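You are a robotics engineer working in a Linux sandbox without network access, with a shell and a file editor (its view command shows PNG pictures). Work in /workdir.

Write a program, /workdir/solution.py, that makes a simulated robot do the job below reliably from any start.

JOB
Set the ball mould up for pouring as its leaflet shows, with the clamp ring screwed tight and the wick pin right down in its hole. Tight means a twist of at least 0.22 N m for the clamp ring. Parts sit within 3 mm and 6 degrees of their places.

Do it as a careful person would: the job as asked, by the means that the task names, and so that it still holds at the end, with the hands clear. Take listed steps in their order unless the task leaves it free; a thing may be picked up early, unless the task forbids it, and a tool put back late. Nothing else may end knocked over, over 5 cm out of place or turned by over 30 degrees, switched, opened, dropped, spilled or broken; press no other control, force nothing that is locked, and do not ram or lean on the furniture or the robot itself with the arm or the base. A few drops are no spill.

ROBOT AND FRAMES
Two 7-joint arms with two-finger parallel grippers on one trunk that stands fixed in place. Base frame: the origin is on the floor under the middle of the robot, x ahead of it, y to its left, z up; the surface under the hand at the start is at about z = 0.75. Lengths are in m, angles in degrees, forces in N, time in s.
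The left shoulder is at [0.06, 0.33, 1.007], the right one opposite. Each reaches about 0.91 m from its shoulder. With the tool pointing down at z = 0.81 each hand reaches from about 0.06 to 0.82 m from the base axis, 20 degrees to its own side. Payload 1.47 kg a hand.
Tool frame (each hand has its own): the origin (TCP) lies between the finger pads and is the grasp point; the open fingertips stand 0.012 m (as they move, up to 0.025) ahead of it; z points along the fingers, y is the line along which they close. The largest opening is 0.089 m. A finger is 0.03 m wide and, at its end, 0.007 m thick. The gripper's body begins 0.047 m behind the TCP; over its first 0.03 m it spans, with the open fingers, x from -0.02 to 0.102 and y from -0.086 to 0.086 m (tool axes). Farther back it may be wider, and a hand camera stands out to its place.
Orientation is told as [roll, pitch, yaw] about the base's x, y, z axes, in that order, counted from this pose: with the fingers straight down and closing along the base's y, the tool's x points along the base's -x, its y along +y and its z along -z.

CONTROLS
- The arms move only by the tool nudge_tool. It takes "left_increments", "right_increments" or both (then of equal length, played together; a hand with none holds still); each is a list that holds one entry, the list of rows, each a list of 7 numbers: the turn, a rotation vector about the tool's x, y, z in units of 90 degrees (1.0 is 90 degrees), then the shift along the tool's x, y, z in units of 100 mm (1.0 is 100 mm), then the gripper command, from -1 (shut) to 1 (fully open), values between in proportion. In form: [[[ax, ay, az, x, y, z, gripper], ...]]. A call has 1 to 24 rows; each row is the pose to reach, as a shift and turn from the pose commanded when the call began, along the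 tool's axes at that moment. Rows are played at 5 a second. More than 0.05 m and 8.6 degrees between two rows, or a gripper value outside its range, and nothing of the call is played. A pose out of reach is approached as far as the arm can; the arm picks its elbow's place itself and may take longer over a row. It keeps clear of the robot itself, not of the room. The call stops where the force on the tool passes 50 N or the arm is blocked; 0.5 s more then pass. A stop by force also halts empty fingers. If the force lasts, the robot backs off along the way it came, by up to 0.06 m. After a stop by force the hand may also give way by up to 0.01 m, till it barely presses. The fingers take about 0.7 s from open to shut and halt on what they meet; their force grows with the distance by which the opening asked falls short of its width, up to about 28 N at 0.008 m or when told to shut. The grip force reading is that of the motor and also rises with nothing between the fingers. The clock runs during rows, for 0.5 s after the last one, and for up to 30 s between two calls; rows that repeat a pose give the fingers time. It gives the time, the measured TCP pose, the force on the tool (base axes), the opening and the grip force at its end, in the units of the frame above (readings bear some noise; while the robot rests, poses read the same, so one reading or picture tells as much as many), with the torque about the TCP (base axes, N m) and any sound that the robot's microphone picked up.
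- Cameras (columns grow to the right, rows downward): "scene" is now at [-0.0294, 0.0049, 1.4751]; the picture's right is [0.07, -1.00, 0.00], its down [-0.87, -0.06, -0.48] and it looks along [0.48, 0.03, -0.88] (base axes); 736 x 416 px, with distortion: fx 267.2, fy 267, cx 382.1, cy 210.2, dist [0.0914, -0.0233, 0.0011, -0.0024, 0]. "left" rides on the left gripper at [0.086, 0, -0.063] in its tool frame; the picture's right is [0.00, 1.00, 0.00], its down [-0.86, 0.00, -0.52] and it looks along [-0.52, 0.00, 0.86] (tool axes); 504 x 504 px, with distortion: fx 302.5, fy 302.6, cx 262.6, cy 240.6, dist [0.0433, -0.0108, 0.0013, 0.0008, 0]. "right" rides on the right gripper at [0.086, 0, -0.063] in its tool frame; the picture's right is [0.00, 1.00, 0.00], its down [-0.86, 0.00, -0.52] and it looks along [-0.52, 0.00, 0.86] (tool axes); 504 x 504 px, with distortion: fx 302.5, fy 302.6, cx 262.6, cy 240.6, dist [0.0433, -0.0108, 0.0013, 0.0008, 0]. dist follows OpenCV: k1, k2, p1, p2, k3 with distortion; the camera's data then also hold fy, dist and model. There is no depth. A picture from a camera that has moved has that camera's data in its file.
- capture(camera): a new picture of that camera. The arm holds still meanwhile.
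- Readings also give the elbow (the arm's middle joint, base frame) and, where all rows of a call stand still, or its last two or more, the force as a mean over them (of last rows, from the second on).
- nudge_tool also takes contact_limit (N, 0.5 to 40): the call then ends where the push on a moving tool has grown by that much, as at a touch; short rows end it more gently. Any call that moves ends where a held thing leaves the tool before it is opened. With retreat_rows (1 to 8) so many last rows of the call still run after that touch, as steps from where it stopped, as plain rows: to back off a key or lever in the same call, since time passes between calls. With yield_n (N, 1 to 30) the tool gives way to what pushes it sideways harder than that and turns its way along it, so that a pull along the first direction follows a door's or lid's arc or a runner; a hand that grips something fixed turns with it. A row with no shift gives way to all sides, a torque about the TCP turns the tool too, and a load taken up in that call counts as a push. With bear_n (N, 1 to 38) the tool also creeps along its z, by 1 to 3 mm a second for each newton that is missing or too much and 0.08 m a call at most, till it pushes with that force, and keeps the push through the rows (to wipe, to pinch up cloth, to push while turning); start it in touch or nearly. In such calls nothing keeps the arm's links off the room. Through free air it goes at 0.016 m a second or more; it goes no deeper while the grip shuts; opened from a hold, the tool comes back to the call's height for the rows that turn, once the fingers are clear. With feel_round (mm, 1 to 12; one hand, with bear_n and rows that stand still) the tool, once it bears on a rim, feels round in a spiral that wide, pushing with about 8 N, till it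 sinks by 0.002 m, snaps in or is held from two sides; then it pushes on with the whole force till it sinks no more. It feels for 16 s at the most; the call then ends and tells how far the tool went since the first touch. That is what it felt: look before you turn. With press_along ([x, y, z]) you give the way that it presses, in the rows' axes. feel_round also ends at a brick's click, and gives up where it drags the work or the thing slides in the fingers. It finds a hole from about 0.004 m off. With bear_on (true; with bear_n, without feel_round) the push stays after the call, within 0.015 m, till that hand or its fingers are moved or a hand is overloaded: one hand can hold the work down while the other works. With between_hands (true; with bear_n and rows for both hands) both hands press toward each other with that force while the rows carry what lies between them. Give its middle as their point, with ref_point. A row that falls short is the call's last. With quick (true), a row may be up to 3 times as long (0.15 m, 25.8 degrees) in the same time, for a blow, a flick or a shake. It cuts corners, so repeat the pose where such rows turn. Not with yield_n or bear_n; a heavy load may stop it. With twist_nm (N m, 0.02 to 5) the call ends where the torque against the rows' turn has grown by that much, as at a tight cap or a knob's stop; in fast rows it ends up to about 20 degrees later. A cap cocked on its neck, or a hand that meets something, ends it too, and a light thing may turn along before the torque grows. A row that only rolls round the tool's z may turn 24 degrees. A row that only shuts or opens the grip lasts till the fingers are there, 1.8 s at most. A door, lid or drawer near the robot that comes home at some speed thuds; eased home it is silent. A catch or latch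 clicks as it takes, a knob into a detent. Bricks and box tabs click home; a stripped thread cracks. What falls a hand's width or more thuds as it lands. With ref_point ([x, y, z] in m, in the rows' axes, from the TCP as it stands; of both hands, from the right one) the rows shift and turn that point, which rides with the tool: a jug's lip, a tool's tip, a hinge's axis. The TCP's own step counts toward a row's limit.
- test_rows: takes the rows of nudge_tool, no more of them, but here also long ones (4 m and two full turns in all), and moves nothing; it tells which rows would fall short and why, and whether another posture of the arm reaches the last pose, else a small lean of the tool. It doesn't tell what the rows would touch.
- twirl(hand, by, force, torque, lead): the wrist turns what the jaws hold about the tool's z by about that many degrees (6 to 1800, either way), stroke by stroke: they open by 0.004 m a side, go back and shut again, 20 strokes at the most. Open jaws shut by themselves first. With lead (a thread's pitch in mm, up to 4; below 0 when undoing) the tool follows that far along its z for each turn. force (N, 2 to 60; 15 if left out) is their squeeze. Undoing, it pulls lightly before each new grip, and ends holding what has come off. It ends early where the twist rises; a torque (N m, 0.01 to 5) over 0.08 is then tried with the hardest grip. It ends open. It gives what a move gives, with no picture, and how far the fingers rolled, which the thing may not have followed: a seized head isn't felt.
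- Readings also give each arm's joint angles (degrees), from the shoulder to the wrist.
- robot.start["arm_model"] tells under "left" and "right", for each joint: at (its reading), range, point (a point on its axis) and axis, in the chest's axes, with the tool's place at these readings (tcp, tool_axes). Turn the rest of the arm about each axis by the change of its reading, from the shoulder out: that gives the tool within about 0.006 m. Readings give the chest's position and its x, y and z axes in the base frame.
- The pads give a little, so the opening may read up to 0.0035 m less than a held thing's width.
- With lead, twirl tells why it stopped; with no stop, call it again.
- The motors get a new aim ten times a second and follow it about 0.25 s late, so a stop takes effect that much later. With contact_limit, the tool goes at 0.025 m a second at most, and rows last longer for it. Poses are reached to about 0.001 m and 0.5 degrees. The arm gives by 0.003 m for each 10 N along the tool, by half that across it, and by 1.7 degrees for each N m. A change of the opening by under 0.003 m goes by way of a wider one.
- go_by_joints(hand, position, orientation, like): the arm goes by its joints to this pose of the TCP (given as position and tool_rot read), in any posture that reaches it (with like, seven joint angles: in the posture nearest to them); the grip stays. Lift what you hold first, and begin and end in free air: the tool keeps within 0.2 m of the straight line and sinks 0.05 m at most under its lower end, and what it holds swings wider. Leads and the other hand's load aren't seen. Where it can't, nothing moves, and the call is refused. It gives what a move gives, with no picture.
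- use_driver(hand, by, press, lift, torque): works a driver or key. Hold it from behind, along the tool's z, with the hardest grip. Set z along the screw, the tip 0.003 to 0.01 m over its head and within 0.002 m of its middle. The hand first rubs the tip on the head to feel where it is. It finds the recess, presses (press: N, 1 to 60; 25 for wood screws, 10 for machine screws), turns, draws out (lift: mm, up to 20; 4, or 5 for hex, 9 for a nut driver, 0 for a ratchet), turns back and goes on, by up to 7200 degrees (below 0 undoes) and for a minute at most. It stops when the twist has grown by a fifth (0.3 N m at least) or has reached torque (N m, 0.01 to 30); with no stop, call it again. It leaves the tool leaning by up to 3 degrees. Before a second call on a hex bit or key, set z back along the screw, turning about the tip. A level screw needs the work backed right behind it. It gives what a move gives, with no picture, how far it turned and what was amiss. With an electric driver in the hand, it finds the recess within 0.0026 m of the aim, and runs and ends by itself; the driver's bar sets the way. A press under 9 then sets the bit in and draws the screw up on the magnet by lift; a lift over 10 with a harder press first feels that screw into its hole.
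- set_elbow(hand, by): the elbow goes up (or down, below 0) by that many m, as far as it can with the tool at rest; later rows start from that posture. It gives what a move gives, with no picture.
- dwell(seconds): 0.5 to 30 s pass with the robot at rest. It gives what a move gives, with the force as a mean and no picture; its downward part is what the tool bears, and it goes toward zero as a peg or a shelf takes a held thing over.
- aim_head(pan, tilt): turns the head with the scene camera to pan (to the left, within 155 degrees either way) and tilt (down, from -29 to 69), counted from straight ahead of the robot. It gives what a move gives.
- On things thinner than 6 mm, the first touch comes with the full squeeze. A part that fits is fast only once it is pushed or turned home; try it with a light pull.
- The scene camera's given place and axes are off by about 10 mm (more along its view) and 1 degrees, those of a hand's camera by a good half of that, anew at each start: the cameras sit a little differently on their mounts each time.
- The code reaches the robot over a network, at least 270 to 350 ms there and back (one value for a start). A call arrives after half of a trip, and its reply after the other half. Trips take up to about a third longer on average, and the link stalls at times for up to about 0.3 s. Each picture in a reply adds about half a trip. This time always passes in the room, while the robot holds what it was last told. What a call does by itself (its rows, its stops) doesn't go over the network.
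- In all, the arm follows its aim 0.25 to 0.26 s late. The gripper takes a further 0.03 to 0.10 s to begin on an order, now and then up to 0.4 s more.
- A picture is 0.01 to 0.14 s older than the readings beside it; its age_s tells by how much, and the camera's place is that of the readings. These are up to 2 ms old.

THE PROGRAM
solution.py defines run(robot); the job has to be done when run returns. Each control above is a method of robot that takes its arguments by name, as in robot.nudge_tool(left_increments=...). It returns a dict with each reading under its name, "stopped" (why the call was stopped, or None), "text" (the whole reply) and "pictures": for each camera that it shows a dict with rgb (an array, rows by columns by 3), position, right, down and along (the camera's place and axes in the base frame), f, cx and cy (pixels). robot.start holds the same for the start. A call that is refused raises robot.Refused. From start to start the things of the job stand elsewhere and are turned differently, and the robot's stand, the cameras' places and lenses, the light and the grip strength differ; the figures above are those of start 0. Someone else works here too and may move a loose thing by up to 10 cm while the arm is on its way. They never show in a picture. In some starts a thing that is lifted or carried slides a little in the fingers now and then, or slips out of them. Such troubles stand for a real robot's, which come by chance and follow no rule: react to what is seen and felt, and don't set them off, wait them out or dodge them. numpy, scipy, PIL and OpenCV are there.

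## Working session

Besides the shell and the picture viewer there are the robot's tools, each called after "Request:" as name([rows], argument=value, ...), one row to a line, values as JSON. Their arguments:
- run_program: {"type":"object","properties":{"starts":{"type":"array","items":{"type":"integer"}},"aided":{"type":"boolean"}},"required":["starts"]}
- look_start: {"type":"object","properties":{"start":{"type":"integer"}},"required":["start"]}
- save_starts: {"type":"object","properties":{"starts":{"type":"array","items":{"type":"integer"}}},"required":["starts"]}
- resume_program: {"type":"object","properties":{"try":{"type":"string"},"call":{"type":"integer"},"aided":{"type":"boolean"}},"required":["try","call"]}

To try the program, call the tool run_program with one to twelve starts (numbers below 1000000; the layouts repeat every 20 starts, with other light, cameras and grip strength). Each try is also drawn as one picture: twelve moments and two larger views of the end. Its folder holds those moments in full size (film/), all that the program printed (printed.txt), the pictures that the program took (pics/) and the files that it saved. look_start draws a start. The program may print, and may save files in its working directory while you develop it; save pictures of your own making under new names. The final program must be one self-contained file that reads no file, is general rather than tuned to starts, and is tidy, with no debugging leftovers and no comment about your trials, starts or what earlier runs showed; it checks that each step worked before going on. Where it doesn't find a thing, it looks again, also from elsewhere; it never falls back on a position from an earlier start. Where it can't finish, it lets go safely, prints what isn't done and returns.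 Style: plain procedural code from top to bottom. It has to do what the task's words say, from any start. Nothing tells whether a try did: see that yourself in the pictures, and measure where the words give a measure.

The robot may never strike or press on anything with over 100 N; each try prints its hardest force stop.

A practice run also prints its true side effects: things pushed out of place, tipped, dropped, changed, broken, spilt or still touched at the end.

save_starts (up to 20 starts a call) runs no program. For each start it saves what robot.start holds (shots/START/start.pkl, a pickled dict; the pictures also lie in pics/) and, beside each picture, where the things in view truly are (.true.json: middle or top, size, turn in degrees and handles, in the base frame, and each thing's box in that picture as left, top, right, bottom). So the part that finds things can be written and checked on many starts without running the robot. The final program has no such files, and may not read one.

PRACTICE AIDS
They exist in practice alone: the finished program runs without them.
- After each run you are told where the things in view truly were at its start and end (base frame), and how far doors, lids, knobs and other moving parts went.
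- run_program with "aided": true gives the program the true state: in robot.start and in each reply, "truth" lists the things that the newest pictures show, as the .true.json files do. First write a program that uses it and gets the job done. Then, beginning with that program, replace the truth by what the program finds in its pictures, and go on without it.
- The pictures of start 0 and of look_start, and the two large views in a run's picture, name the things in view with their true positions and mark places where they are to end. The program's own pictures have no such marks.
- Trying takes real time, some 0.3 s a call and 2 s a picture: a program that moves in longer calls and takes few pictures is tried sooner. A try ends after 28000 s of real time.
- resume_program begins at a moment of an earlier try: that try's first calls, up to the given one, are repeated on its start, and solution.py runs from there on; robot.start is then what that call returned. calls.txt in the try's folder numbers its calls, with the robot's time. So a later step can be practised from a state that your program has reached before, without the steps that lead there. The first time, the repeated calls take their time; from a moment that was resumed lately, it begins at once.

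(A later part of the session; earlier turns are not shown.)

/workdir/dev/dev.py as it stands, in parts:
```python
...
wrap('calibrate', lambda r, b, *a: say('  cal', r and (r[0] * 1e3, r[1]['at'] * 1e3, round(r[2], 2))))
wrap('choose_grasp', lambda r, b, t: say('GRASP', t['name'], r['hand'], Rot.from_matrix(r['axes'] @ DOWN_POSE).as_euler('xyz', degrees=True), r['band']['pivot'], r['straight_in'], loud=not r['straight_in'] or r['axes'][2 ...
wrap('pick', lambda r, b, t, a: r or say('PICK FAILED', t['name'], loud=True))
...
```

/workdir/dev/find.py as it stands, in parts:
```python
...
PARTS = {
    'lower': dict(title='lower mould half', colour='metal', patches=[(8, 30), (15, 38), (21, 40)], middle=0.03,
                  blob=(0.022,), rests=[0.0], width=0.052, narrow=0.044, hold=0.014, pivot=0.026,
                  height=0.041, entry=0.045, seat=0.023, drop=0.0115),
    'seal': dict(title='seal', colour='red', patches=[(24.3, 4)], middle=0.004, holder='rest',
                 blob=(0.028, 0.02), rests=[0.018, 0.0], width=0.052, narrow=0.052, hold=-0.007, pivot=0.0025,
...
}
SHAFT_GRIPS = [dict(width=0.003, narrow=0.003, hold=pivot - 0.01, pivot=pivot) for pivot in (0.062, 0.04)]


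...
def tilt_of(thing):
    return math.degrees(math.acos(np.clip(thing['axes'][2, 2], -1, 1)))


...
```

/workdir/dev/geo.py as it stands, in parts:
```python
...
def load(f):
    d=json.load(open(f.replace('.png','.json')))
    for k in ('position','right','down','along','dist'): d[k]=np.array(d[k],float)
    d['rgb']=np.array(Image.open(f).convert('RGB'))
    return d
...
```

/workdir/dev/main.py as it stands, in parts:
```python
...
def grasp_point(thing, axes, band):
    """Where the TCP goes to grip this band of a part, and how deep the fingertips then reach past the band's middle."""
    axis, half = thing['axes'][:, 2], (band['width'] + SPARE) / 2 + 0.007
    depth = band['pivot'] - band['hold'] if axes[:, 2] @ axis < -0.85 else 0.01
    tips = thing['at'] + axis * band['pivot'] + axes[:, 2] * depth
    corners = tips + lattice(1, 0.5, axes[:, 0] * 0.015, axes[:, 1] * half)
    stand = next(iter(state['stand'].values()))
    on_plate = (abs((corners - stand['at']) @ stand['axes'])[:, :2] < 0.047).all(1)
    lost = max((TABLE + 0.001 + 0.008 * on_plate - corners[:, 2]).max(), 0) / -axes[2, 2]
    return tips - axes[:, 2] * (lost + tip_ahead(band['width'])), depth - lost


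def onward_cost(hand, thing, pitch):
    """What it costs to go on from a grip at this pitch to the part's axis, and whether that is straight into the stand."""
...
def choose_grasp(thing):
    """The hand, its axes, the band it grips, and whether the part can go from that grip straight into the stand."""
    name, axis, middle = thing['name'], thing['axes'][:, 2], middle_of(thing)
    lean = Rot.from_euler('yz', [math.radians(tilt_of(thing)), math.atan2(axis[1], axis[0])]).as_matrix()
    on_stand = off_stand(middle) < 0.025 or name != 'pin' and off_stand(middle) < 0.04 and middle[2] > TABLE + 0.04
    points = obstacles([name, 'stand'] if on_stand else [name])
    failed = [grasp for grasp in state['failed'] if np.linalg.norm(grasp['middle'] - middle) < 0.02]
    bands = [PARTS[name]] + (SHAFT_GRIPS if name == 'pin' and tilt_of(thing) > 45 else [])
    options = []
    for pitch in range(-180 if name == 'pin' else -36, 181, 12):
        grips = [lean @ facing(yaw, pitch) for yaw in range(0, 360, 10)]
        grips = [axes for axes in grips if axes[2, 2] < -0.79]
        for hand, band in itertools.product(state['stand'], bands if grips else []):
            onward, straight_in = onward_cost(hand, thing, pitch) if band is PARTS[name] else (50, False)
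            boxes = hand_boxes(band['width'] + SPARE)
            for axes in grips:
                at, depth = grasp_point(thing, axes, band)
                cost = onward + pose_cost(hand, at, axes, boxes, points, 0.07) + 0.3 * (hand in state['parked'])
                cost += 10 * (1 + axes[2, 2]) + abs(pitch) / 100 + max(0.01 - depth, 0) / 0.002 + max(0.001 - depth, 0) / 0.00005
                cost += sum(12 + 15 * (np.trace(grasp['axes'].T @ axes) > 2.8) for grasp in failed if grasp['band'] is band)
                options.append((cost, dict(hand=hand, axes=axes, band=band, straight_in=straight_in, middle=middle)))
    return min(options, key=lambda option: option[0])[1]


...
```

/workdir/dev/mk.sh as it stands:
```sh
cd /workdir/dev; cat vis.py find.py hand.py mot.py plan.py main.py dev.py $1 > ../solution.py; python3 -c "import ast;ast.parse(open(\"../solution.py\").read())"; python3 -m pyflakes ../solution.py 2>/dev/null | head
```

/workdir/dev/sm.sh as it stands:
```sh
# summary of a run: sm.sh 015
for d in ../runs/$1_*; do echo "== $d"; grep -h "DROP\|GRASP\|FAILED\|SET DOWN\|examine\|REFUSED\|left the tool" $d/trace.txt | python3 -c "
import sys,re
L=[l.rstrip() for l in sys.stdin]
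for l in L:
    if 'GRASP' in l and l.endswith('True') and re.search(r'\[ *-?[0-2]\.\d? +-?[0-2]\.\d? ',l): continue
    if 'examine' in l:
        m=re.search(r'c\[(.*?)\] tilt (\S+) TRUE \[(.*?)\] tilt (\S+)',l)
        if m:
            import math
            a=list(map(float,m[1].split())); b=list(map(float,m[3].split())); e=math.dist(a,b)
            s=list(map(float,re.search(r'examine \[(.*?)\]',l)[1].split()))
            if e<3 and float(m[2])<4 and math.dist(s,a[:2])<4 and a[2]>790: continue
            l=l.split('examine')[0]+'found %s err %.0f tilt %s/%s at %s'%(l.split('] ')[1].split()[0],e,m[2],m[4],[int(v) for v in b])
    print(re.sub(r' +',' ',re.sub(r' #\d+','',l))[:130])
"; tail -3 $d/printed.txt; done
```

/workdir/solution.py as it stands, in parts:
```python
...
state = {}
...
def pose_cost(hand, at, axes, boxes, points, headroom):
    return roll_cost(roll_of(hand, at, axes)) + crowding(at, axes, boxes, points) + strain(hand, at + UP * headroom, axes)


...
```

```bash
cd /workdir/dev; python3 - <<'E'
s=open('find.py').read()
s=s.replace('''SHAFT_GRIPS = [dict(width=0.003, narrow=0.003, hold=pivot - 0.01, pivot=pivot) for pivot in (0.062, 0.04)]
''','''LYING_PIN_GRIPS = [dict(width=width, narrow=width, hold=pivot - 0.01, pivot=pivot)
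                   for width, pivot in ((0.012, 0.095), (0.012, 0.104), (0.003, 0.062), (0.003, 0.04))]
''')
open('find.py','w').write(s)
s=open('main.py').read()
s=s.replace('''    bands = [PARTS[name]] + (SHAFT_GRIPS if name == 'pin' and tilt_of(thing) > 45 else [])
''','''    bands = LYING_PIN_GRIPS if name == 'pin' and tilt_of(thing) > 45 else [PARTS[name]]
''')
s=s.replace('''        for hand, band in itertools.product(state['stand'], bands if grips else []):
            onward, straight_in = onward_cost(hand, thing, pitch) if band is PARTS[name] else (50, False)
''','''        for hand, (rank, band) in itertools.product(state['stand'], enumerate(bands if grips else [])):
            onward, straight_in = onward_cost(hand, thing, pitch) if band['width'] == PARTS[name]['width'] else (45, False)
''')
s=s.replace("cost = onward + pose_cost(hand, at, axes, boxes, points, 0.07)","cost = onward + 4 * rank + pose_cost(hand, at, axes, boxes, points, 0.07)")
open('main.py','w').write(s)
E
sh mk.sh tr1.py; cat > c1.py <<'E'
import pickle,time
src=open('/workdir/solution.py').read()
g={}; exec(src,g)
import numpy as np
for run,c,tilt in (('014_start5',None,0),('014_start4',None,0),('014_start3',None,0),('014_start7',None,0)):
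    d=pickle.load(open(f'/workdir/runs/{run}/log.pkl','rb'))
    g['state'].update(d['state'],reading={'time_s':0},failed=[],fitted=['lower','seal','upper','ring'])
    t=[L['things'][0] for L in d['log'] if L['things'] and L.get('name')=='pin' and g['tilt_of'](L['things'][0])>45][0]
    for k in range(3):
        t0=time.time(); r=g['choose_grasp'](t); at,dep=g['grasp_point'](t,r['axes'],r['band']); print(g['OUT'][-1],'%.1f'%(time.time()-t0),'depth %.1f'%(dep*1e3),'clear %.1f'%(1e3*g['clearance'](at,r['axes'],g['hand_boxes'](r['band']['width']+0.022),g['obstacles'](['pin'])))); g['state']['failed'].append(r)
E
python3 c1.py
```

```text
0 #0 GRASP pin right [ -0.  -15.5  14.3] 0.06 False 1.4 depth 6.2 clear 20.4
0 #0 GRASP pin right [-0.  -3.5 14.3] 0.04 False 1.3 depth 5.4 clear 17.5
0 #0 GRASP pin right [  10.2   15.4 -164.7] 0.10 True 1.3 depth 1.4 clear -10.2
0 #0 GRASP pin right [  0.  -15.3  22.8] 0.10 True 1.1 depth 1.3 clear 6.3
0 #0 GRASP pin right [  0.  -15.3  22.8] 0.10 True 1.2 depth 0.8 clear 7.1
0 #0 GRASP pin right [  0.  -15.3  22.8] 0.10 True 1.2 depth 1.3 clear 6.3
0 #0 GRASP pin left [ 0.  -6.6 -8.6] 0.10 True 1.3 depth 4.9 clear 40.7
0 #0 GRASP pin left [ 0.   5.4 -8.6] 0.10 True 1.4 depth 5.1 clear 28.3
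0 #0 GRASP pin left [ 0.  -6.6 -8.6] 0.10 True 1.3 depth 4.9 clear 40.7
0 #0 GRASP pin right [ 0.  -3.7 38.3] 0.10 True 1.1 depth 4.3 clear 41.4
0 #0 GRASP pin right [ 0.  -3.7 38.3] 0.10 True 1.0 depth 4.7 clear 48.9
0 #0 GRASP pin right [ 0.  -3.7 38.3] 0.10 True 1.1 depth 4.3 clear 41.4
```

```bash
cd /workdir/dev; python3 - <<'E'
s=open('find.py').read()
s=s.replace('''LYING_PIN_GRIPS = [dict(width=width, narrow=width, hold=pivot - 0.01, pivot=pivot)
                   for width, pivot in ((0.012, 0.095), (0.012, 0.104), (0.003, 0.062), (0.003, 0.04))]
''','''# A pin that lies is gripped by its head, with the fingers shifted toward the top, or else by its shaft.
LYING_PIN_GRIPS = [dict(width=width, narrow=width, hold=pivot - 0.01, pivot=pivot, shift=shift) for width, pivot, shift in
                   ((0.012, 0.09, 0.005), (0.012, 0.09, 0.012), (0.003, 0.062, 0.0), (0.003, 0.04, 0.0))]
''')
open('find.py','w').write(s)
s=open('main.py').read()
s=s.replace("    tips = thing['at'] + axis * band['pivot'] + axes[:, 2] * depth\n","    tips = thing['at'] + axis * band['pivot'] + axes @ [band.get('shift', 0) * (axis @ axes[:, 0]), 0, depth]\n")
open('main.py','w').write(s)
s=open('dev.py').read()
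s=s.replace("r['band']['pivot'],","r['band']['pivot'] + r['band'].get('shift', 0),")
open('dev.py','w').write(s)
E
sh mk.sh tr1.py; python3 c1.py
```

```text
0 #0 GRASP pin right [ -0.  -15.5  14.3] 0.06 False 1.6 depth 6.2 clear 20.4
0 #0 GRASP pin right [-0.  -3.5 14.3] 0.04 False 1.5 depth 5.4 clear 17.5
0 #0 GRASP pin right [  10.2   15.4 -164.7] 0.10 True 1.7 depth 1.9 clear -10.2
0 #0 GRASP pin right [-9.9 -3.4 21.8] 0.10 True 1.3 depth 1.9 clear 1.0
0 #0 GRASP pin right [  0.  -15.3  22.8] 0.10 True 1.4 depth 0.2 clear 7.1
0 #0 GRASP pin right [-9.9 -3.4 21.8] 0.10 True 1.4 depth 1.9 clear 1.0
0 #0 GRASP pin left [ 0.   5.4 -8.6] 0.10 True 1.5 depth 5.7 clear 19.3
0 #0 GRASP pin left [ 0.   5.4 -8.6] 0.10 True 1.5 depth 6.4 clear 26.3
0 #0 GRASP pin left [ 0.   5.4 -8.6] 0.10 True 1.5 depth 5.7 clear 19.3
0 #0 GRASP pin right [ 0.  -3.7 38.3] 0.10 True 1.8 depth 3.8 clear 41.4
0 #0 GRASP pin right [ 0.  -3.7 38.3] 0.10 True 1.6 depth 3.3 clear 47.2
0 #0 GRASP pin right [ 0.  -3.7 38.3] 0.10 True 1.5 depth 3.8 clear 41.4
```

Request:
run_program(starts=[5,6,9,12], aided=true)

```text
start 5: the program ran to its end; ended at 2277 s after 800 calls; force stops 0; side effects: none; picture: runs/015_start5/film.png
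truly, at the start (base frame, m): lower mould half middle [0.431, 0.151, 0.77], turned -128.0 degrees; upper mould half middle [0.425, -0.277, 0.774], turned -106.0 degrees; mould seal middle [0.559, 0.111, 0.77], turned 106.0 degrees; wick pin middle [0.548, -0.139, 0.807], turned 94.0 degrees; clamp ring middle [0.361, -0.016, 0.767], turned 108.0 degrees; pin block middle [0.548, -0.14, 0.767], turned -86.0 degrees; wooden star middle [0.46, 0.305, 0.808], turned -90.0 degrees; advent candle middle [0.54, 0.305, 0.808], turned 90.0 degrees; star block middle [0.5, 0.305, 0.765], turned -90.0 degrees; seal rest middle [0.559, 0.111, 0.761], turned 106.0 degrees; candle cup middle [0.41, 0.442, 0.778], turned 90.0 degrees
truly, at the end (base frame, m): upper mould half middle [0.56, -0.04, 0.832], turned -86.0 degrees; wick pin middle [0.505, -0.024, 0.754], turned -6.0 degrees; clamp ring middle [0.56, -0.04, 0.803], turned 34.0 degrees; candle cup middle [0.41, 0.442, 0.778], turned 90.0 degrees; wooden star middle [0.46, 0.305, 0.808], turned -90.0 degrees; candle cup middle [0.41, 0.494, 0.778], turned 90.0 degrees; candle cup middle [0.41, 0.546, 0.778], turned 90.0 degrees; cup block middle [0.41, 0.52, 0.761], turned -90.0 degrees; candle cup middle [0.41, 0.598, 0.778], turned 90.0 degrees; advent candle middle [0.54, 0.305, 0.808], turned 90.0 degrees; star block middle [0.5, 0.305, 0.765], turned -90.0 degrees; stepped holder middle [0.57, 0.52, 0.786], turned -90.0 degrees
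Stopped: too many attempts.
Not fitted: wick pin

start 6: the program ran to its end; ended at 2059 s after 785 calls; force stops 0; side effects: none; picture: runs/015_start6/film.png
truly, at the start (base frame, m): lower mould half middle [0.513, -0.04, 0.77], turned 50.0 degrees; upper mould half middle [0.501, 0.063, 0.774], turned -129.0 degrees; mould seal middle [0.636, 0.126, 0.77], turned 66.0 degrees; wick pin middle [0.582, -0.111, 0.807], turned 25.0 degrees; clamp ring middle [0.461, -0.145, 0.767], turned -104.0 degrees; pin block middle [0.581, -0.112, 0.767], turned -155.0 degrees; seal rest middle [0.636, 0.126, 0.761], turned 66.0 degrees; dish ring middle [0.382, -0.481, 0.768], turned -115.0 degrees; ring rest middle [0.382, -0.481, 0.757], turned -135.0 degrees; warmer leg middle [0.509, -0.538, 0.81], turned 45.0 degrees
truly, at the end (base frame, m): upper mould half middle [0.651, 0.0, 0.832], turned -140.0 degrees; wick pin middle [0.54, -0.001, 0.754], turned -98.0 degrees; clamp ring middle [0.651, 0.0, 0.803], turned -115.0 degrees; dish ring middle [0.382, -0.481, 0.768], turned -115.0 degrees; ring rest middle [0.382, -0.481, 0.757], turned -135.0 degrees; warmer leg middle [0.474, -0.573, 0.81], turned 45.0 degrees; warmer leg middle [0.509, -0.538, 0.81], turned 45.0 degrees; leg block middle [0.474, -0.573, 0.761], turned -135.0 degrees
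Stopped: too many attempts.
Not fitted: wick pin

start 9: the program ran to its end; ended at 972 s after 394 calls; force stops 0; side effects: none; picture: runs/015_start9/film.png
truly, at the start (base frame, m): lower mould half middle [0.351, -0.023, 0.77], turned 32.0 degrees; upper mould half middle [0.576, -0.166, 0.774], turned 137.0 degrees; mould seal middle [0.341, 0.094, 0.77], turned 101.0 degrees; wick pin middle [0.482, -0.116, 0.807], turned 126.0 degrees; clamp ring middle [0.304, -0.171, 0.767], turned 57.0 degrees; pin block middle [0.483, -0.116, 0.767], turned -54.0 degrees; seal rest middle [0.341, 0.094, 0.761], turned 101.0 degrees; wooden star middle [0.36, 0.355, 0.808], turned -90.0 degrees; advent candle middle [0.44, 0.355, 0.808], turned 90.0 degrees; ball mould leaflet middle [0.653, 0.106, 0.883], turned -94.0 degrees; star block middle [0.4, 0.355, 0.765], turned -90.0 degrees
truly, at the end (base frame, m): lower mould half middle [0.46, 0.01, 0.793], turned 53.0 degrees; upper mould half middle [0.46, 0.01, 0.832], turned 56.0 degrees; mould seal middle [0.46, 0.01, 0.805], turned 145.0 degrees; wick pin middle [0.461, 0.012, 0.826], turned 90.0 degrees; clamp ring middle [0.46, 0.01, 0.803], turned 47.0 degrees; wooden star middle [0.36, 0.355, 0.808], turned -90.0 degrees; candle cup middle [0.31, 0.492, 0.778], turned 90.0 degrees; advent candle middle [0.44, 0.355, 0.808], turned 90.0 degrees; candle cup middle [0.31, 0.544, 0.778], turned 90.0 degrees; star block middle [0.4, 0.355, 0.765], turned -90.0 degrees; candle cup middle [0.31, 0.596, 0.778], turned 90.0 degrees; cup block middle [0.31, 0.57, 0.761], turned -90.0 degrees; stepped holder middle [0.47, 0.57, 0.786], turned -90.0 degrees; candle cup middle [0.31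, 0.648, 0.778], turned 90.0 degrees; seal rest middle [0.341, 0.095, 0.761], turned 102.0 degrees
The mould is set up.

start 12: the program ran to its end; ended at 2417 s after 916 calls; force stops 1, the hardest at 50 N; side effects: none; picture: runs/015_start12/film.png
truly, at the start (base frame, m): lower mould half middle [0.446, 0.204, 0.77], turned -84.0 degrees; upper mould half middle [0.407, 0.087, 0.774], turned -35.0 degrees; mould seal middle [0.559, 0.207, 0.77], turned 103.0 degrees; wick pin middle [0.473, -0.067, 0.807], turned 63.0 degrees; clamp ring middle [0.378, -0.049, 0.767], turned 31.0 degrees; wooden star middle [0.46, 0.405, 0.808], turned -90.0 degrees; advent candle middle [0.54, 0.405, 0.808], turned 90.0 degrees; seal rest middle [0.559, 0.207, 0.761], turned 103.0 degrees; star block middle [0.5, 0.405, 0.765], turned -90.0 degrees; pin block middle [0.473, -0.068, 0.767], turned -117.0 degrees; candle cup middle [0.41, 0.542, 0.778], turned 90.0 degrees; candle cup middle [0.41, 0.594, 0.778], turned 90.0 degrees; stepped holder middle [0.57, 0.62, 0.786], turned -90.0 degrees; ball mould leaflet middle [0.78, 0.034, 0.883], turned -80.0 degrees; cup block middle [0.41, 0.62, 0.761], turned -90.0 degrees
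truly, at the end (base frame, m): upper mould half middle [0.56, 0.06, 0.832], turned -34.0 degrees; wick pin middle [0.45, 0.127, 0.754], turned 47.0 degrees; clamp ring middle [0.56, 0.06, 0.803], turned 27.0 degrees; wooden star middle [0.46, 0.405, 0.808], turned -90.0 degrees; candle cup middle [0.41, 0.542, 0.778], turned 90.0 degrees; advent candle middle [0.54, 0.405, 0.808], turned 90.0 degrees; candle cup middle [0.41, 0.594, 0.778], turned 90.0 degrees; star block middle [0.5, 0.405, 0.765], turned -90.0 degrees; cup block middle [0.41, 0.62, 0.761], turned -90.0 degrees; candle cup middle [0.41, 0.646, 0.778], turned 90.0 degrees; candle cup middle [0.41, 0.698, 0.778], turned 90.0 degrees
Stopped: too many attempts.
Not fitted: wick pin
```

```bash
cd /workdir/dev; sh sm.sh 015
```

```text
== ../runs/015_start12
456 === DROP pin stand 29.37 TRUE [552. 89. 917.] tilt 0
461 LOWER_IN FAILED pin 0.00
476 examine [550.1 89.5] NONE TRUE [496. 225. 754.] tilt 87
510 examine [560.3 59.5] NONE TRUE [496. 225. 754.] tilt 87
552 found pin err 2 tilt 87.5/87 at [496, 225, 754]
552 GRASP pin left [ 0. 8.5 118.7] 0.04 False
599 PICK FAILED pin
610 found pin err 1 tilt 88.1/87 at [494, 224, 754]
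610 GRASP pin left [ 0. 7.9 116.9] 0.10 True
644 PICK FAILED pin
655 found pin err 1 tilt 88.2/87 at [494, 224, 754]
655 GRASP pin left [ 0. 7.8 116.9] 0.10 True
691 PICK FAILED pin
703 found pin err 1 tilt 88.8/87 at [494, 224, 754]
703 GRASP pin left [ 0. 7.2 117.1] 0.06 False
744 PICK FAILED pin
755 found pin err 5 tilt 83.1/87 at [502, 229, 754]
794 PICK FAILED pin
805 found pin err 2 tilt 88.2/87 at [502, 229, 754]
805 GRASP pin right [ 0. 4.2 -55.2] 0.04 False
863 SET DOWN pin c[449.7 117.4 754.7] tilt 90.0 TRUE [449. 117. 754.] tilt 87 [0.0, 6.1, 18.4]
878 found pin err 1 tilt 87.6/87 at [449, 118, 754]
878 GRASP pin right [ 0. -20.4 18. ] 0.10 False
927 SET DOWN pin c[449.3 117.9 755.5] tilt 89.9 TRUE [448. 118. 756.] tilt 90 [0.1, -18.0, 8.6]
943 found pin err 1 tilt 88.1/87 at [447, 118, 754]
943 GRASP pin right [ -0. -19.9 7.9] 0.10 False
987 SET DOWN pin c[449.8 100.6 755.6] tilt 90.1 TRUE [448. 101. 756.] tilt 90 [-0.1, -18.0, -2.9]
1003 found pin err 1 tilt 87.0/87 at [447, 101, 754]
1003 GRASP pin right [ 0. -9. -2.5] 0.10 False
1052 SET DOWN pin c[450.2 124.3 754.7] tilt 90.1 TRUE [449. 126. 756.] tilt 90 [0.2, -5.9, -31.7]
1068 found pin err 1 tilt 86.6/87 at [448, 126, 754]
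1068 GRASP pin right [ 0. -9.4 -31.6] 0.10 False
1112 SET DOWN pin c[451.1 124.9 755.2] tilt 90.1 TRUE [450. 126. 757.] tilt 91 [0.0, -6.1, -31.8]
1129 found pin err 1 tilt 86.6/87 at [450, 127, 754]
1129 GRASP pin right [ 0. -9.4 -31.7] 0.10 False
1168 SET DOWN pin c[451.6 125.3 755.8] tilt 90.1 TRUE [450. 127. 756.] tilt 91 [-0.1, -6.1, -31.7]
1184 found pin err 1 tilt 86.7/87 at [450, 127, 754]
1184 GRASP pin right [ 0. -9.3 -31.7] 0.10 False
1226 SET DOWN pin c[450.8 124.8 755.2] tilt 90.0 TRUE [450. 126. 756.] tilt 90 [0.1, -5.8, -31.9]
1242 found pin err 2 tilt 86.4/87 at [450, 127, 754]
1242 GRASP pin right [ 0. -9.6 -31.6] 0.10 False
1293 SET DOWN pin c[452. 125.4 754.7] tilt 89.9 TRUE [451. 127. 756.] tilt 90 [-0.1, -6.0, -31.5]
1309 found pin err 1 tilt 86.7/87 at [451, 127, 754]
1309 GRASP pin right [ -0. -9.3 -31.6] 0.10 False
1358 SET DOWN pin c[451.9 125.1 755.1] tilt 90.3 TRUE [451. 126. 756.] tilt 90 [0.0, -5.8, -32.0]
1375 found pin err 1 tilt 86.8/87 at [451, 127, 754]
1375 GRASP pin right [ 0. -9.2 -32. ] 0.10 False
1427 SET DOWN pin c[449.9 125.3 754.9] tilt 89.7 TRUE [448. 127. 756.] tilt 90 [0.1, -6.3, -31.7]
1444 found pin err 1 tilt 86.7/87 at [448, 127, 754]
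1444 GRASP pin right [ 0. -9.3 -31.6] 0.10 False
1484 SET DOWN pin c[449.2 125.9 755.9] tilt 89.8 TRUE [449. 126. 756.] tilt 90 [0.5, -6.3, -31.6]
1500 found pin err 1 tilt 86.8/87 at [449, 127, 754]
1500 GRASP pin right [ 0. -9.2 -31.6] 0.10 False
1546 SET DOWN pin c[451.8 125.9 755.4] tilt 90.1 TRUE [451. 128. 756.] tilt 90 [0.1, -5.9, -31.6]
1562 found pin err 1 tilt 86.7/87 at [450, 128, 754]
1562 GRASP pin right [ 0. -9.3 -31.7] 0.10 False
1608 SET DOWN pin c[451.3 125.4 755.3] tilt 90.3 TRUE [450. 127. 756.] tilt 90 [0.0, -5.8, -31.6]
1624 found pin err 3 tilt 83.0/87 at [449, 127, 754]
1624 GRASP pin right [ 0. -13. -31.6] 0.10 False
1677 SET DOWN pin c[451.3 124.9 755.9] tilt 90.2 TRUE [451. 126. 759.] tilt 94 [-0.1, -6.0, -31.9]
1694 found pin err 1 tilt 86.1/87 at [450, 126, 754]
1694 GRASP pin right [ 0. -9.9 -31.5] 0.10 False
1745 SET DOWN pin c[450.5 124.9 755.1] tilt 90.2 TRUE [450. 126. 757.] tilt 91 [-0.1, -6.3, -31.8]
1762 found pin err 1 tilt 86.9/87 at [449, 126, 754]
1762 GRASP pin right [ 0. -9.1 -31.9] 0.10 False
1807 SET DOWN pin c[450.6 126.1 754.4] tilt 89.7 TRUE [449. 128. 756.] tilt 90 [-0.3, -6.2, -31.4]
1824 found pin err 3 tilt 83.8/87 at [449, 128, 754]
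1824 GRASP pin right [ 0. -12.2 -31.5] 0.10 False
1874 SET DOWN pin c[452.5 125.3 755.5] tilt 89.8 TRUE [452. 127. 758.] tilt 93 [0.1, -6.2, -31.6]
1890 found pin err 1 tilt 85.8/87 at [451, 127, 754]
1890 GRASP pin right [ 0. -10.2 -32.7] 0.10 False
1934 SET DOWN pin c[451.7 125.4 755.9] tilt 90.0 TRUE [451. 126. 757.] tilt 91 [-0.3, -6.0, -31.5]
1951 found pin err 3 tilt 83.8/87 at [450, 127, 754]
1951 GRASP pin right [ 0. -12.2 -31.3] 0.10 False
2003 SET DOWN pin c[450. 124.7 756.4] tilt 90.4 TRUE [449. 126. 759.] tilt 94 [0.1, -5.7, -31.3]
2019 found pin err 1 tilt 86.8/87 at [448, 126, 754]
2019 GRASP pin right [ 0. -9.2 -31.4] 0.10 False
2069 SET DOWN pin c[451.4 125.3 754.8] tilt 89.9 TRUE [450. 127. 756.] tilt 90 [0.3, -6.2, -32.0]
2086 found pin err 3 tilt 83.8/87 at [450, 127, 754]
2086 GRASP pin right [ -0. -12.2 -32.3] 0.10 False
2141 SET DOWN pin c[451.1 125. 756.1] tilt 90.1 TRUE [450. 126. 759.] tilt 94 [0.1, -5.7, -31.7]
2158 found pin err 1 tilt 87.0/87 at [449, 126, 754]
2158 GRASP pin right [ -0. -9. -31.3] 0.10 False
2210 SET DOWN pin c[449.5 126. 754.2] tilt 89.6 TRUE [449. 127. 756.] tilt 90 [0.2, -6.4, -31.9]
2227 found pin err 0 tilt 86.8/87 at [448, 127, 754]
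2227 GRASP pin right [ -0. -9.2 -31.8] 0.10 False
2275 SET DOWN pin c[451.7 124.9 755.3] tilt 90.1 TRUE [451. 126. 756.] tilt 90 [0.0, -6.2, -31.7]
2291 found pin err 1 tilt 86.6/87 at [450, 126, 754]
2291 GRASP pin right [ 0. -9.4 -32.2] 0.10 False
2338 SET DOWN pin c[450.3 124.7 755.5] tilt 89.9 TRUE [449. 127. 757.] tilt 91 [-0.4, -6.2, -31.5]
2354 found pin err 1 tilt 87.0/87 at [448, 127, 754]
2354 GRASP pin right [ 0. -9. -31.7] 0.10 False
2404 SET DOWN pin c[451.5 125.4 755.4] tilt 89.8 TRUE [450. 126. 756.] tilt 90 [-0.1, -6.1, -31.3]
Stopped: too many attempts.
Not fitted: wick pin
== ../runs/015_start5
444 === DROP pin pick 59.44 TRUE [555. -81. 893.] tilt 1
449 LOWER_IN FAILED pin 0.00
463 examine [556. -81.3] NONE TRUE [532. -93. 754.] tilt 87
498 examine [560.4 -39.8] NONE TRUE [532. -93. 754.] tilt 87
540 found pin err 9 tilt 92.2/87 at [532, -93, 754]
540 GRASP pin right [ 0. -8.2 0. ] 0.10 True
588 === DROP pin stand 67.00 TRUE [494. -28. 919.] tilt 5
592 LOWER_IN FAILED pin 0.00
610 found pin err 3 tilt 77.5/87 at [504, -38, 754]
610 GRASP pin left [-9.8 -5.2 95.6] 0.10 True
664 PICK FAILED pin
676 found pin err 10 tilt 72.2/87 at [504, -36, 754]
676 GRASP pin left [-19.3 -10.5 92.2] 0.10 True
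717 PICK FAILED pin
729 found pin err 3 tilt 82.2/87 at [504, -36, 754]
729 GRASP pin left [-10.1 -10. 96.7] 0.10 True
775 PICK FAILED pin
787 found pin err 4 tilt 78.8/87 at [507, -33, 754]
787 GRASP pin left [-9.9 -6.5 92.5] 0.10 True
830 PICK FAILED pin
842 found pin err 4 tilt 79.4/87 at [510, -31, 754]
842 GRASP pin left [-9.9 -7.1 88.9] 0.10 True
888 PICK FAILED pin
900 found pin err 2 tilt 87.4/87 at [508, -31, 754]
900 GRASP pin left [-10. -3.3 92. ] 0.10 True
942 PICK FAILED pin
954 found pin err 3 tilt 87.6/87 at [507, -31, 754]
954 GRASP pin left [-10. -3.5 93.3] 0.10 True
1001 PICK FAILED pin
1013 found pin err 3 tilt 88.5/87 at [506, -30, 754]
1013 GRASP pin left [-10. -4.4 95.1] 0.10 True
1060 PICK FAILED pin
1072 found pin err 2 tilt 88.7/87 at [505, -29, 754]
1072 GRASP pin right [ 10. 4.6 -84.2] 0.06 False
1115 PICK FAILED pin
1126 found pin err 1 tilt 86.8/87 at [505, -29, 754]
1126 GRASP pin right [ 10. 2.7 -84.8] 0.10 False
1167 PICK FAILED pin
1172 cross False right ['view_from', 'examine', 'search'] [490. -76.6 925. ] [2. 2. 3.] [ 33. 8. -3. 114. 0. 58. -170.]
1179 found pin err 1 tilt 87.3/87 at [506, -28, 754]
1179 GRASP pin left [-10. -3.3 94.7] 0.10 True
1230 PICK FAILED pin
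1242 found pin err 3 tilt 88.9/87 at [506, -27, 754]
1242 GRASP pin right [ 20.1 -6.7 -87.5] 0.04 False
1295 PICK FAILED pin
1306 found pin err 1 tilt 84.2/87 at [506, -27, 754]
1306 GRASP pin right [ 9.9 0.2 -86.3] 0.10 False
1355 PICK FAILED pin
1367 found pin err 1 tilt 86.9/87 at [506, -26, 754]
1367 GRASP pin left [-10. -2.9 93.9] 0.06 False
1411 PICK FAILED pin
1423 found pin err 3 tilt 87.7/87 at [506, -26, 754]
1423 GRASP pin left [-10. -3.6 94.3] 0.04 False
1458 PICK FAILED pin
1470 found pin err 2 tilt 88.6/87 at [506, -26, 754]
1470 GRASP pin right [ 10. 4.5 -85.2] 0.06 False
1513 PICK FAILED pin
1524 found pin err 3 tilt 89.5/87 at [506, -26, 754]
1524 GRASP pin right [ 10.1 -6.4 -87.3] 0.04 False
1570 PICK FAILED pin
1582 found pin err 1 tilt 86.7/87 at [506, -26, 754]
1582 GRASP pin left [-10. -2.6 93.9] 0.10 True
1640 PICK FAILED pin
1652 found pin err 3 tilt 87.2/87 at [505, -25, 754]
1652 GRASP pin right [ 10.1 -8.8 -87.2] 0.10 False
1701 PICK FAILED pin
1712 found pin err 1 tilt 87.0/87 at [505, -25, 754]
1712 GRASP pin right [ 10. 2.9 -85.2] 0.10 False
1763 PICK FAILED pin
1775 found pin err 1 tilt 86.9/87 at [505, -24, 754]
1775 GRASP pin left [-10. -2.8 95.8] 0.06 False
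1820 PICK FAILED pin
1833 found pin err 3 tilt 88.5/87 at [505, -24, 754]
1833 GRASP pin right [ 20.2 -7.1 -86.7] 0.04 False
1886 PICK FAILED pin
1897 found pin err 2 tilt 89.1/87 at [505, -24, 754]
1897 GRASP pin left [-10.1 6.8 94.6] 0.10 True
1946 PICK FAILED pin
1951 cross False left ['view_from', 'examine', 'search'] [491.5 -54.8 925. ] [2.8 2.4 3. ] [ 34. 23. 10. 94. -4. 64. -167.]
1958 found pin err 3 tilt 88.9/87 at [505, -24, 754]
1958 GRASP pin left [-10. -4.8 96.5] 0.04 False
1998 PICK FAILED pin
2010 found pin err 3 tilt 88.8/87 at [505, -24, 754]
2010 GRASP pin right [ 10. 4.7 -83.5] 0.06 False
2055 PICK FAILED pin
2066 found pin err 1 tilt 87.2/87 at [505, -24, 754]
2066 GRASP pin right [ 10.1 -8.7 -86.3] 0.10 False
2102 PICK FAILED pin
2114 found pin err 3 tilt 88.7/87 at [505, -24, 754]
2114 GRASP pin left [-10.1 7.2 94.5] 0.10 True
2157 PICK FAILED pin
2169 found pin err 3 tilt 88.5/87 at [505, -24, 754]
2169 GRASP pin left [-10. -4.4 96.4] 0.06 False
2206 PICK FAILED pin
2218 found pin err 3 tilt 88.9/87 at [505, -24, 754]
2218 GRASP pin right [ 20.1 -6.7 -86.6] 0.04 False
2271 PICK FAILED pin
Stopped: too many attempts.
Not fitted: wick pin
== ../runs/015_start6
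187 === DROP seal stand 47.92 TRUE [658. -48. 831.] tilt 0
192 LOWER_IN FAILED seal 39.30
216 examine [657.8 -45.7] NONE TRUE [725. -42. 752.] tilt 180
243 examine [650.1 -0.2] NONE TRUE [725. -42. 752.] tilt 180
275 found seal err 1 tilt 0.0/180 at [725, -42, 752]
330 LOWER_IN FAILED seal 50.50
337 SET DOWN seal c[721.3 -44.4 752. ] tilt 0.3 TRUE [722. -44. 753.] tilt 179 [0.2, -0.3, -10.2]
352 found seal err 1 tilt 0.0/179 at [722, -44, 753]
411 LOWER_IN FAILED seal 51.80
418 SET DOWN seal c[719. -48.1 752. ] tilt 0.2 TRUE [719. -48. 753.] tilt 179 [0.2, 0.0, -19.7]
433 found seal err 1 tilt 0.0/180 at [719, -48, 752]
724 GRASP pin right [ -0.9 12.2 -13.3] 0.09 True
750 === DROP pin pick 51.59 TRUE [610. -67. 915.] tilt 0
755 LOWER_IN FAILED pin 0.00
771 found pin err 1 tilt 87.4/87 at [611, -73, 754]
771 GRASP pin left [ 0. -3.4 -18.7] 0.10 True
813 PICK FAILED pin
831 found pin err 0 tilt 85.8/87 at [611, -73, 754]
831 GRASP pin left [-10. -1.7 -17.4] 0.10 True
883 PICK FAILED pin
900 found pin err 2 tilt 85.0/87 at [617, -65, 754]
949 PICK FAILED pin
969 found pin err 1 tilt 86.0/87 at [617, -65, 754]
969 GRASP pin left [ 0. 10. -11.] 0.10 True
1020 === DROP pin stand 62.92 TRUE [634. -36. 899.] tilt 74
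1025 LOWER_IN FAILED pin 0.00
1039 examine [592.9 -34.3] NONE TRUE [816. -60. 754.] tilt 87
1090 found pin err 1 tilt 83.1/87 at [816, -60, 754]
1090 GRASP pin right [ 0. -11.1 44.4] 0.10 True
1127 PICK FAILED pin
1136 found pin err 2 tilt 82.9/87 at [816, -60, 754]
1136 GRASP pin right [ 0. -10.9 44.3] 0.10 True
1177 PICK FAILED pin
1186 found pin err 3 tilt 91.4/87 at [816, -60, 754]
1186 GRASP pin right [ 0. -7.4 49.1] 0.10 True
1222 PICK FAILED pin
1231 found pin err 2 tilt 88.8/87 at [816, -60, 754]
1231 GRASP pin right [ 0. -4.8 47.4] 0.10 True
1269 PICK FAILED pin
1277 found pin err 2 tilt 83.8/87 at [816, -60, 754]
1277 GRASP pin right [ 0. -11.8 44.8] 0.10 True
1322 PICK FAILED pin
1330 found pin err 1 tilt 84.0/87 at [816, -60, 754]
1330 GRASP pin right [ 0. -12. 44.8] 0.10 True
1374 PICK FAILED pin
1382 found pin err 1 tilt 84.7/87 at [816, -60, 754]
1382 GRASP pin right [ 0. 12.7 -134.8] 0.10 False
1422 PICK FAILED pin
1436 found pin err 3 tilt 81.9/87 at [816, -60, 754]
1436 GRASP pin right [ 0. 9.9 -136.1] 0.10 False
1469 PICK FAILED pin
1484 found pin err 1 tilt 88.2/87 at [816, -60, 754]
1484 GRASP pin right [ 0. 16.2 -133.2] 0.06 False
1517 PICK FAILED pin
1521 cross False right ['view_from', 'examine', 'search'] [709.4 -93.8 925. ] [ 48.4 4.6 -16.3] [ 5. 77. 80. 21. -68. 90. -72.]
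1527 found pin err 1 tilt 83.8/87 at [816, -60, 754]
1527 GRASP pin right [ 0. -11.8 44.7] 0.10 True
1567 PICK FAILED pin
1576 found pin err 1 tilt 89.2/87 at [816, -60, 754]
1576 GRASP pin right [ 0. -17.2 47.5] 0.06 False
1618 PICK FAILED pin
1627 found pin err 2 tilt 83.5/87 at [816, -60, 754]
1627 GRASP pin right [ 0. -11.5 44.9] 0.10 True
1672 PICK FAILED pin
1681 found pin err 1 tilt 88.7/87 at [816, -60, 754]
1681 GRASP pin right [ 0. 16.7 -132.7] 0.06 False
1741 nudge_tool right ['cross', 'travel'] [563. -11.1 815.8] [-0.4, 17.6, -176.7] F [0.4, 1.3, -0.7] w 0.00 | the held thing left 
1744 SET DOWN pin c[584.4 -9.9 791.5] tilt 89.7 TRUE [622. -32. 760.] tilt 95 [-0.4, 17.6, -176.7]
1765 found pin err 1 tilt 94.3/95 at [622, -32, 760]
1765 GRASP pin left [ 0. -10.3 -5.3] 0.10 True
1820 PICK FAILED pin
1829 found pin err 1 tilt 94.3/95 at [623, -31, 760]
1829 GRASP pin left [ 0. -22.3 -5.3] 0.10 True
1879 PICK FAILED pin
1898 found pin err 1 tilt 94.5/95 at [625, -35, 760]
1898 GRASP pin left [ 0. -10.5 -2.5] 0.10 True
1952 PICK FAILED pin
1970 found pin err 2 tilt 96.2/95 at [627, -33, 760]
1970 GRASP pin left [ 9.9 -0.3 -3.5] 0.10 True
2040 LOWER_IN FAILED pin 11.10
2047 SET DOWN pin c[539.8 -1.2 756.3] tilt 89.9 TRUE [539. -2. 755.] tilt 89 [-0.2, 6.2, -4.8]
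Stopped: too many attempts.
Not fitted: wick pin
== ../runs/015_start9
107 nudge_tool right ['cross', 'travel'] [460.8 10.6 855.3] [-0.1, -0.3, 10.2] F [-0.8, 0.0, -0.7] w 32.30 | the held thing left t
110 LOWER_IN FAILED lower 32.30
124 examine [459.8 10.4] NONE TRUE [436. -58. 770.] tilt 0
166 found lower err 1 tilt 0.5/0 at [436, -58, 770]
264 === DROP seal stand 49.75 TRUE [491. 49. 832.] tilt 1
268 LOWER_IN FAILED seal 40.10
282 examine [490. 49.9] NONE TRUE [530. 124. 752.] tilt 180
306 examine [459.8 10.4] NONE TRUE [530. 124. 752.] tilt 180
346 found seal err 2 tilt 0.0/180 at [530, 124, 752]
677 === DROP pin pick 35.75 TRUE [477. -81. 877.] tilt 1
682 LOWER_IN FAILED pin 0.00
696 examine [477. -80.2] NONE TRUE [433. -79. 754.] tilt 87
728 found pin err 2 tilt 85.8/87 at [433, -79, 754]
777 === DROP pin stand 58.28 TRUE [402. 13. 916.] tilt 2
781 LOWER_IN FAILED pin 0.00
799 examine [400.1 14. ] NONE TRUE [353. -22. 754.] tilt 87
834 examine [459.8 10.4] NONE TRUE [353. -22. 754.] tilt 87
878 found pin err 2 tilt 87.4/87 at [353, -22, 754]
878 GRASP pin right [-10. -3.3 128.6] 0.10 True
The mould is set up.
```

```bash
cd /workdir/runs; awk '$1>=552 && $1<=800' 015_start12/trace.txt | grep -v "find_up\|find_any\|examine\|go_by" | sed 's/the force on the tool changed by as much as was asked/touch/; s/  */ /g' | cut -c1-170; echo; awk '$1>=275 && $1<=340 || $1>=771 && $1<=950|| $1>=1090 && $1<=1180 || $1>=1970' 015_start6/trace.txt | grep -v "find_up\|find_any\|find_on\|examine\|go_by\|in hand" | sed 's/the force on the tool changed by as much as was asked/touch/; s/  */ /g' | cut -c1-170
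```

```text
552 #225 GRASP pin left [ 0. 8.5 118.7] 0.04 False
576 #228 settle pin c[496.6 224.7 754.6] tilt 87.5 0.81 TRUE [496. 225. 754.] tilt 87
580 #230 settle pin c[495.5 226. 754.6] tilt 87.5 0.41 TRUE [496. 225. 754.] tilt 87
586 #235 settle pin c[496.9 225.1 754.6] tilt 87.5 0.48 TRUE [496. 225. 754.] tilt 87
593 #240 not holding ['pick', 'transfer'] 0.00 [492. 236.4 780.1] []
599 #243 PICK FAILED pin
610 #249 GRASP pin left [ 0. 7.9 116.9] 0.10 True
632 #252 settle pin c[494.3 223.8 753.6] tilt 88.1 0.56 TRUE [494. 224. 754.] tilt 87
636 #255 settle pin c[493.2 225.1 753.6] tilt 88.1 0.45 TRUE [494. 224. 754.] tilt 87
636 #256 nudge_tool left ['move', 'pick'] [512.3 187.1 787.3] [0.1, 7.6, 116.9] F [-0.2, -0.2, -0.6] w 33.60 | touch 
644 #259 PICK FAILED pin
655 #265 GRASP pin left [ 0. 7.8 116.9] 0.10 True
676 #268 settle pin c[494.4 224.7 754.4] tilt 88.2 0.30 TRUE [494. 224. 754.] tilt 87
684 #273 settle pin c[493.7 224.5 754.4] tilt 88.2 0.52 TRUE [494. 224. 754.] tilt 87
684 #274 nudge_tool left ['move', 'pick'] [516. 179.1 784.3] [-0.4, 8.1, 116.7] F [0.3, -0.2, 1.5] w 33.50 | touch 
691 #277 PICK FAILED pin
703 #283 GRASP pin left [ 0. 7.2 117.1] 0.06 False
726 #286 settle pin c[493.4 225. 754.2] tilt 88.8 0.78 TRUE [494. 224. 754.] tilt 87
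729 #288 settle pin c[493. 224.9 754.2] tilt 88.8 0.50 TRUE [494. 224. 754.] tilt 87
733 #291 settle pin c[493.2 224.9 754.2] tilt 88.8 0.37 TRUE [494. 224. 754.] tilt 87
736 #294 nudge_tool left ['grip', 'pick'] [498.8 214.4 780.2] [0.0, 7.1, 117.2] F [-1.0, -0.6, 4.8] w 0.10 | the force on the tool passed its limit at 50 N (the readings 
738 #294 not holding ['pick', 'transfer'] 0.10 [498.5 214.9 780.1] []
744 #297 PICK FAILED pin
755 #303 GRASP pin left [ 0. 0.9 124.5] 0.10 True
783 #306 settle pin c[501.9 230.4 749.8] tilt 83.1 0.52 TRUE [502. 229. 754.] tilt 87
787 #308 settle pin c[501.5 231. 749.8] tilt 83.1 0.54 TRUE [502. 229. 754.] tilt 87
787 #309 nudge_tool left ['move', 'pick'] [527.2 192.5 796. ] [-0.1, 0.8, 124.5] F [0.0, -0.2, 2.1] w 33.70 | touch 
794 #312 PICK FAILED pin

300 #131 GRASP seal right [ 0. 0. -10.] 0.00 True
307 #134 settle seal c[724.9 -42.9 752.5] tilt 0.0 0.80 TRUE [725. -42. 752.] tilt 180
311 #136 settle seal c[724.9 -42.7 752.5] tilt 0.0 0.58 TRUE [725. -42. 752.] tilt 180
315 #139 settle seal c[724.7 -42.9 752.5] tilt 0.0 0.52 TRUE [725. -42. 752.] tilt 180
326 #146 cross False right ['see_load', 'hover_over', 'lower_in'] [650.6 -0.2 852.6] [ 72.6 -43.6 -41.4] [ 24. 76. -4. 23. 4. 82. -147.]
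326 #146 see NONE was seal c[722.7 -43.7 789.4] tilt 0.0 TRUE [723. -43. 791.] tilt 179
328 #148 cross False right ['see_load', 'hover_over', 'lower_in'] [650.6 -0.2 852.6] [ 71. -43.5 -25.5] [ 24. 72. -1. 27. 1. 81. -147.]
328 #148 see NONE was seal c[721.1 -43.6 805.3] tilt 0.0 TRUE [721. -43. 807.] tilt 179
330 #149 LOWER_IN FAILED seal 50.50
332 #150 cross False right ['set_down', 'transfer', 'assemble'] [470.5 -39.9 804.3] [250.6 -4.2 39.9] [ 22. 72. 6. 24. -6. 84. -145.]
332 #151 nudge_tool right ['move', 'set_down'] [722.5 -44.3 773.8] [0.2, -0.3, -10.2] F [0.6, -0.4, 0.4] w 50.50 | touch 
337 #151 SET DOWN seal c[721.3 -44.4 752. ] tilt 0.3 TRUE [722. -44. 753.] tilt 179 [0.2, -0.3, -10.2]
771 #339 GRASP pin left [ 0. -3.4 -18.7] 0.10 True
798 #340 cross False right ['take_turn', 'transfer', 'assemble'] [ 280. -400. 1080.] [-2.4 3.9 -2.5] [ 4. -51. -12. 138. -9. 93. -159.]
805 #344 settle pin c[611.2 -72.1 755. ] tilt 87.4 0.59 TRUE [611. -73. 754.] tilt 87
805 #345 nudge_tool left ['move', 'pick'] [567.3 -57.1 807.1] [-0.1, -3.8, -18.7] F [1.6, 0.4, 1.9] w 34.10 | touch 
813 #348 PICK FAILED pin
831 #357 GRASP pin left [-10. -1.7 -17.4] 0.10 True
866 #362 settle pin c[610.9 -72.3 754. ] tilt 85.8 0.58 TRUE [611. -73. 754.] tilt 87
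870 #364 settle pin c[610.5 -71.6 754. ] tilt 85.8 0.58 TRUE [611. -73. 754.] tilt 87
874 #367 settle pin c[610.8 -71.8 754. ] tilt 85.8 0.60 TRUE [611. -73. 754.] tilt 87
883 #372 PICK FAILED pin
900 #381 GRASP pin left [ 0. -1. -10.9] 0.10 True
934 #386 settle pin c[615.5 -64.5 754.3] tilt 85.0 0.47 TRUE [617. -65. 754.] tilt 87
942 #391 settle pin c[615.1 -64.3 754.3] tilt 85.0 0.59 TRUE [617. -65. 754.] tilt 87
942 #392 nudge_tool left ['move', 'pick'] [570.3 -55.9 798. ] [-0.1, -1.2, -11.1] F [0.9, -0.4, -0.3] w 33.70 | touch 
949 #395 PICK FAILED pin
1090 #444 GRASP pin right [ 0. -11.1 44.4] 0.10 True
1116 #446 cross False right ['pick', 'transfer', 'assemble'] [726.4 -38.4 849. ] [-0.9 -1.8 29.7] [ -9. 83. 96. 55. -88. 88. -175.]
1118 #448 settle pin c[814.9 -62.1 753.6] tilt 83.1 0.54 TRUE [816. -60. 754.] tilt 87
1127 #455 PICK FAILED pin
1136 #461 GRASP pin right [ 0. -10.9 44.3] 0.10 True
1168 #465 settle pin c[810.9 -62.2 754.1] tilt 82.9 0.64 TRUE [816. -60. 754.] tilt 87
1177 #472 PICK FAILED pin
1970 #750 GRASP pin left [ 9.9 -0.3 -3.5] 0.10 True
2006 #755 settle pin c[625.3 -32.2 761.1] tilt 96.2 0.78 TRUE [627. -33. 760.] tilt 95
2011 #758 settle pin c[627.2 -32. 761.1] tilt 96.2 0.80 TRUE [627. -33. 760.] tilt 95
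2017 #763 settle pin c[627.3 -32. 761.1] tilt 96.2 0.78 TRUE [627. -33. 760.] tilt 95
2032 #771 cross False left ['see_load', 'hover_over', 'lower_in'] [675. -15.4 962.3] [-80. -13.4 23.4] [ 31. 60. -6. 21. 14. 108. -142.]
2032 #771 see NONE was pin c[635.3 -24.5 956.6] tilt 83.7 TRUE [635. -25. 956.] tilt 83
2034 #773 cross False left ['see_load', 'hover_over', 'lower_in'] [675. -15.4 962.3] [-81.7 -11.7 31.7] [ 31. 58. -5. 23. 14. 108. -141.]
2034 #773 see NONE was pin c[633.3 -22.7 964.5] tilt 83.2 TRUE [632. -23. 964.] tilt 82
2037 #775 cross False left ['see_load', 'hover_over', 'lower_in'] [675. -15.4 962.3] [-81.8 -10.5 32.8] [ 29. 58. 1. 23. 11. 108. -140.]
2037 #775 see NONE was pin c[632.6 -21.3 964.9] tilt 82.0 TRUE [632. -22. 964.] tilt 81
2039 #777 cross False left ['see_load', 'hover_over', 'lower_in'] [675. -15.4 962.3] [-82.6 -10.6 33.5] [ 27. 58. 5. 24. 9. 107. -138.]
2039 #777 see NONE was pin c[631.2 -21.3 964.8] tilt 80.8 TRUE [630. -22. 964.] tilt 80
2040 #778 LOWER_IN FAILED pin 11.10
2044 #780 nudge_tool left ['move', 'set_down'] [496.3 1.9 781.2] [-0.2, 6.2, -4.8] F [0.2, -0.6, 1.0] w 11.10 | touch 
2047 #780 SET DOWN pin c[539.8 -1.2 756.3] tilt 89.9 TRUE [539. -2. 755.] tilt 89 [-0.2, 6.2, -4.8]
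2059 #785 cross False left ['run', 'run', '<module>'] [ 280. 400. 1080.] [ 2.2 1.2 -3.7] [ 7. -51. -14. 137. -11. 92. -158.]
```

```bash
cd /workdir/dev; cat > re1.py <<'E'
import pickle,glob,numpy as np
from scipy.spatial.transform import Rotation as Rot
D=np.diag([-1.,1,-1])
rows=[]
for f in glob.glob('../runs/01[345]_*/log.pkl'):
    d=pickle.load(open(f,'rb'))
    for L in d['log']:
        r=L['reading']
        for h,s in (('left',1),('right',-1)):
            ax=Rot.from_euler('xyz',r[h+'_tool_rot'],degrees=True).as_matrix()@D
            rows.append((*r[h+'_position'],*ax[:,2],s,r[h+'_joint angles'][3],*r['chest position'],r[h+'_joint angles'][5]))
A=np.array(rows); np.set_printoptions(suppress=True,precision=3,linewidth=150)
print(A[:,8:11].min(0),A[:,8:11].max(0),A[:,7].min(),A[:,7].max(),A[:,11].min(),A[:,11].max())
from scipy.optimize import least_squares
def res(x):
    sh=np.c_[x[0]+0*A[:,6],x[1]*A[:,6],x[2]+0*A[:,6]]
    dd=np.linalg.norm(A[:,:3]-A[:,3:6]*x[3]-sh,axis=1)
    return dd-np.sqrt(x[4]**2+x[5]**2+2*x[4]*x[5]*np.cos(np.radians(A[:,7])))
x0=[.06,.33,1.007,.265,.42,.314]
print(res(x0).std(),res(x0).mean()); f=least_squares(res,x0); print(f.x,f.fun.std())
m=A[:,7]<50; print(np.c_[A[m,7],(np.linalg.norm(A[:,:3]-A[:,3:6]*.265-np.c_[.06+0*A[:,6],.33*A[:,6],1.007+0*A[:,6]],axis=1))[m]][::6].T)
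s=pickle.load(open(glob.glob('../shots/*/start.pkl')[0],'rb'))
for j in s['arm_model']['left']['joints'] if 'joints' in s['arm_model']['left'] else s['arm_model']['left'].items(): print(j)
E
python3 re1.py
```

```text
[-0.001 -0.001  1.007] [0.    0.    1.007] 15.5 168.6 -7.3 130.5
0.022898131218824683 0.10968484772686822
[0.122 0.268 1.048 0.252 0.471 0.214] 0.009124510062308168
[[37.9   46.2   46.3   45.6   46.7   43.2   47.9   40.4   45.7   35.6   41.3   36.8   39.2   30.9   32.5   34.4   46.5  ]
 [ 0.718  0.712  0.711  0.713  0.712  0.717  0.712  0.718  0.712  0.719  0.714  0.718  0.717  0.716  0.721  0.72   0.71 ]]
('at', [74.45, -47.3, -40.89, 125.2, -28.81, 93.59, -137.92])
('range', [[-175.0, 175.0], [-116.0, 118.0], [-175.0, 175.0], [-3.0, 181.0], [-175.0, 175.0], [-95.0, 178.0], [-175.0, 175.0]])
('point', [[0.06, 0.33, 0.0], [0.06, 0.33, 0.0], [0.0023, 0.5374, 0.1987], [0.0426, 0.5207, 0.2279], [0.3183, 0.3224, 0.3172], [0.3183, 0.3224, 0.3172], [0.3747, 0.2715, 0.2203]])
('axis', [[0.0, 0.0, -1.0], [0.9634, 0.2681, 0.0], [0.197, -0.708, -0.6782], [0.6094, 0.6303, -0.481], [-0.7411, 0.6684, -0.063], [0.6697, 0.7426, 0.0], [-0.0003, 0.0002, 1.0]])
('slides', [False, False, False, False, False, False, False])
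('tcp', [0.3748, 0.2714, 0.0705])
('tool_axes', [[-1.0, -0.0006, -0.0003], [-0.0006, 1.0, -0.0002], [0.0003, -0.0002, -1.0]])
```

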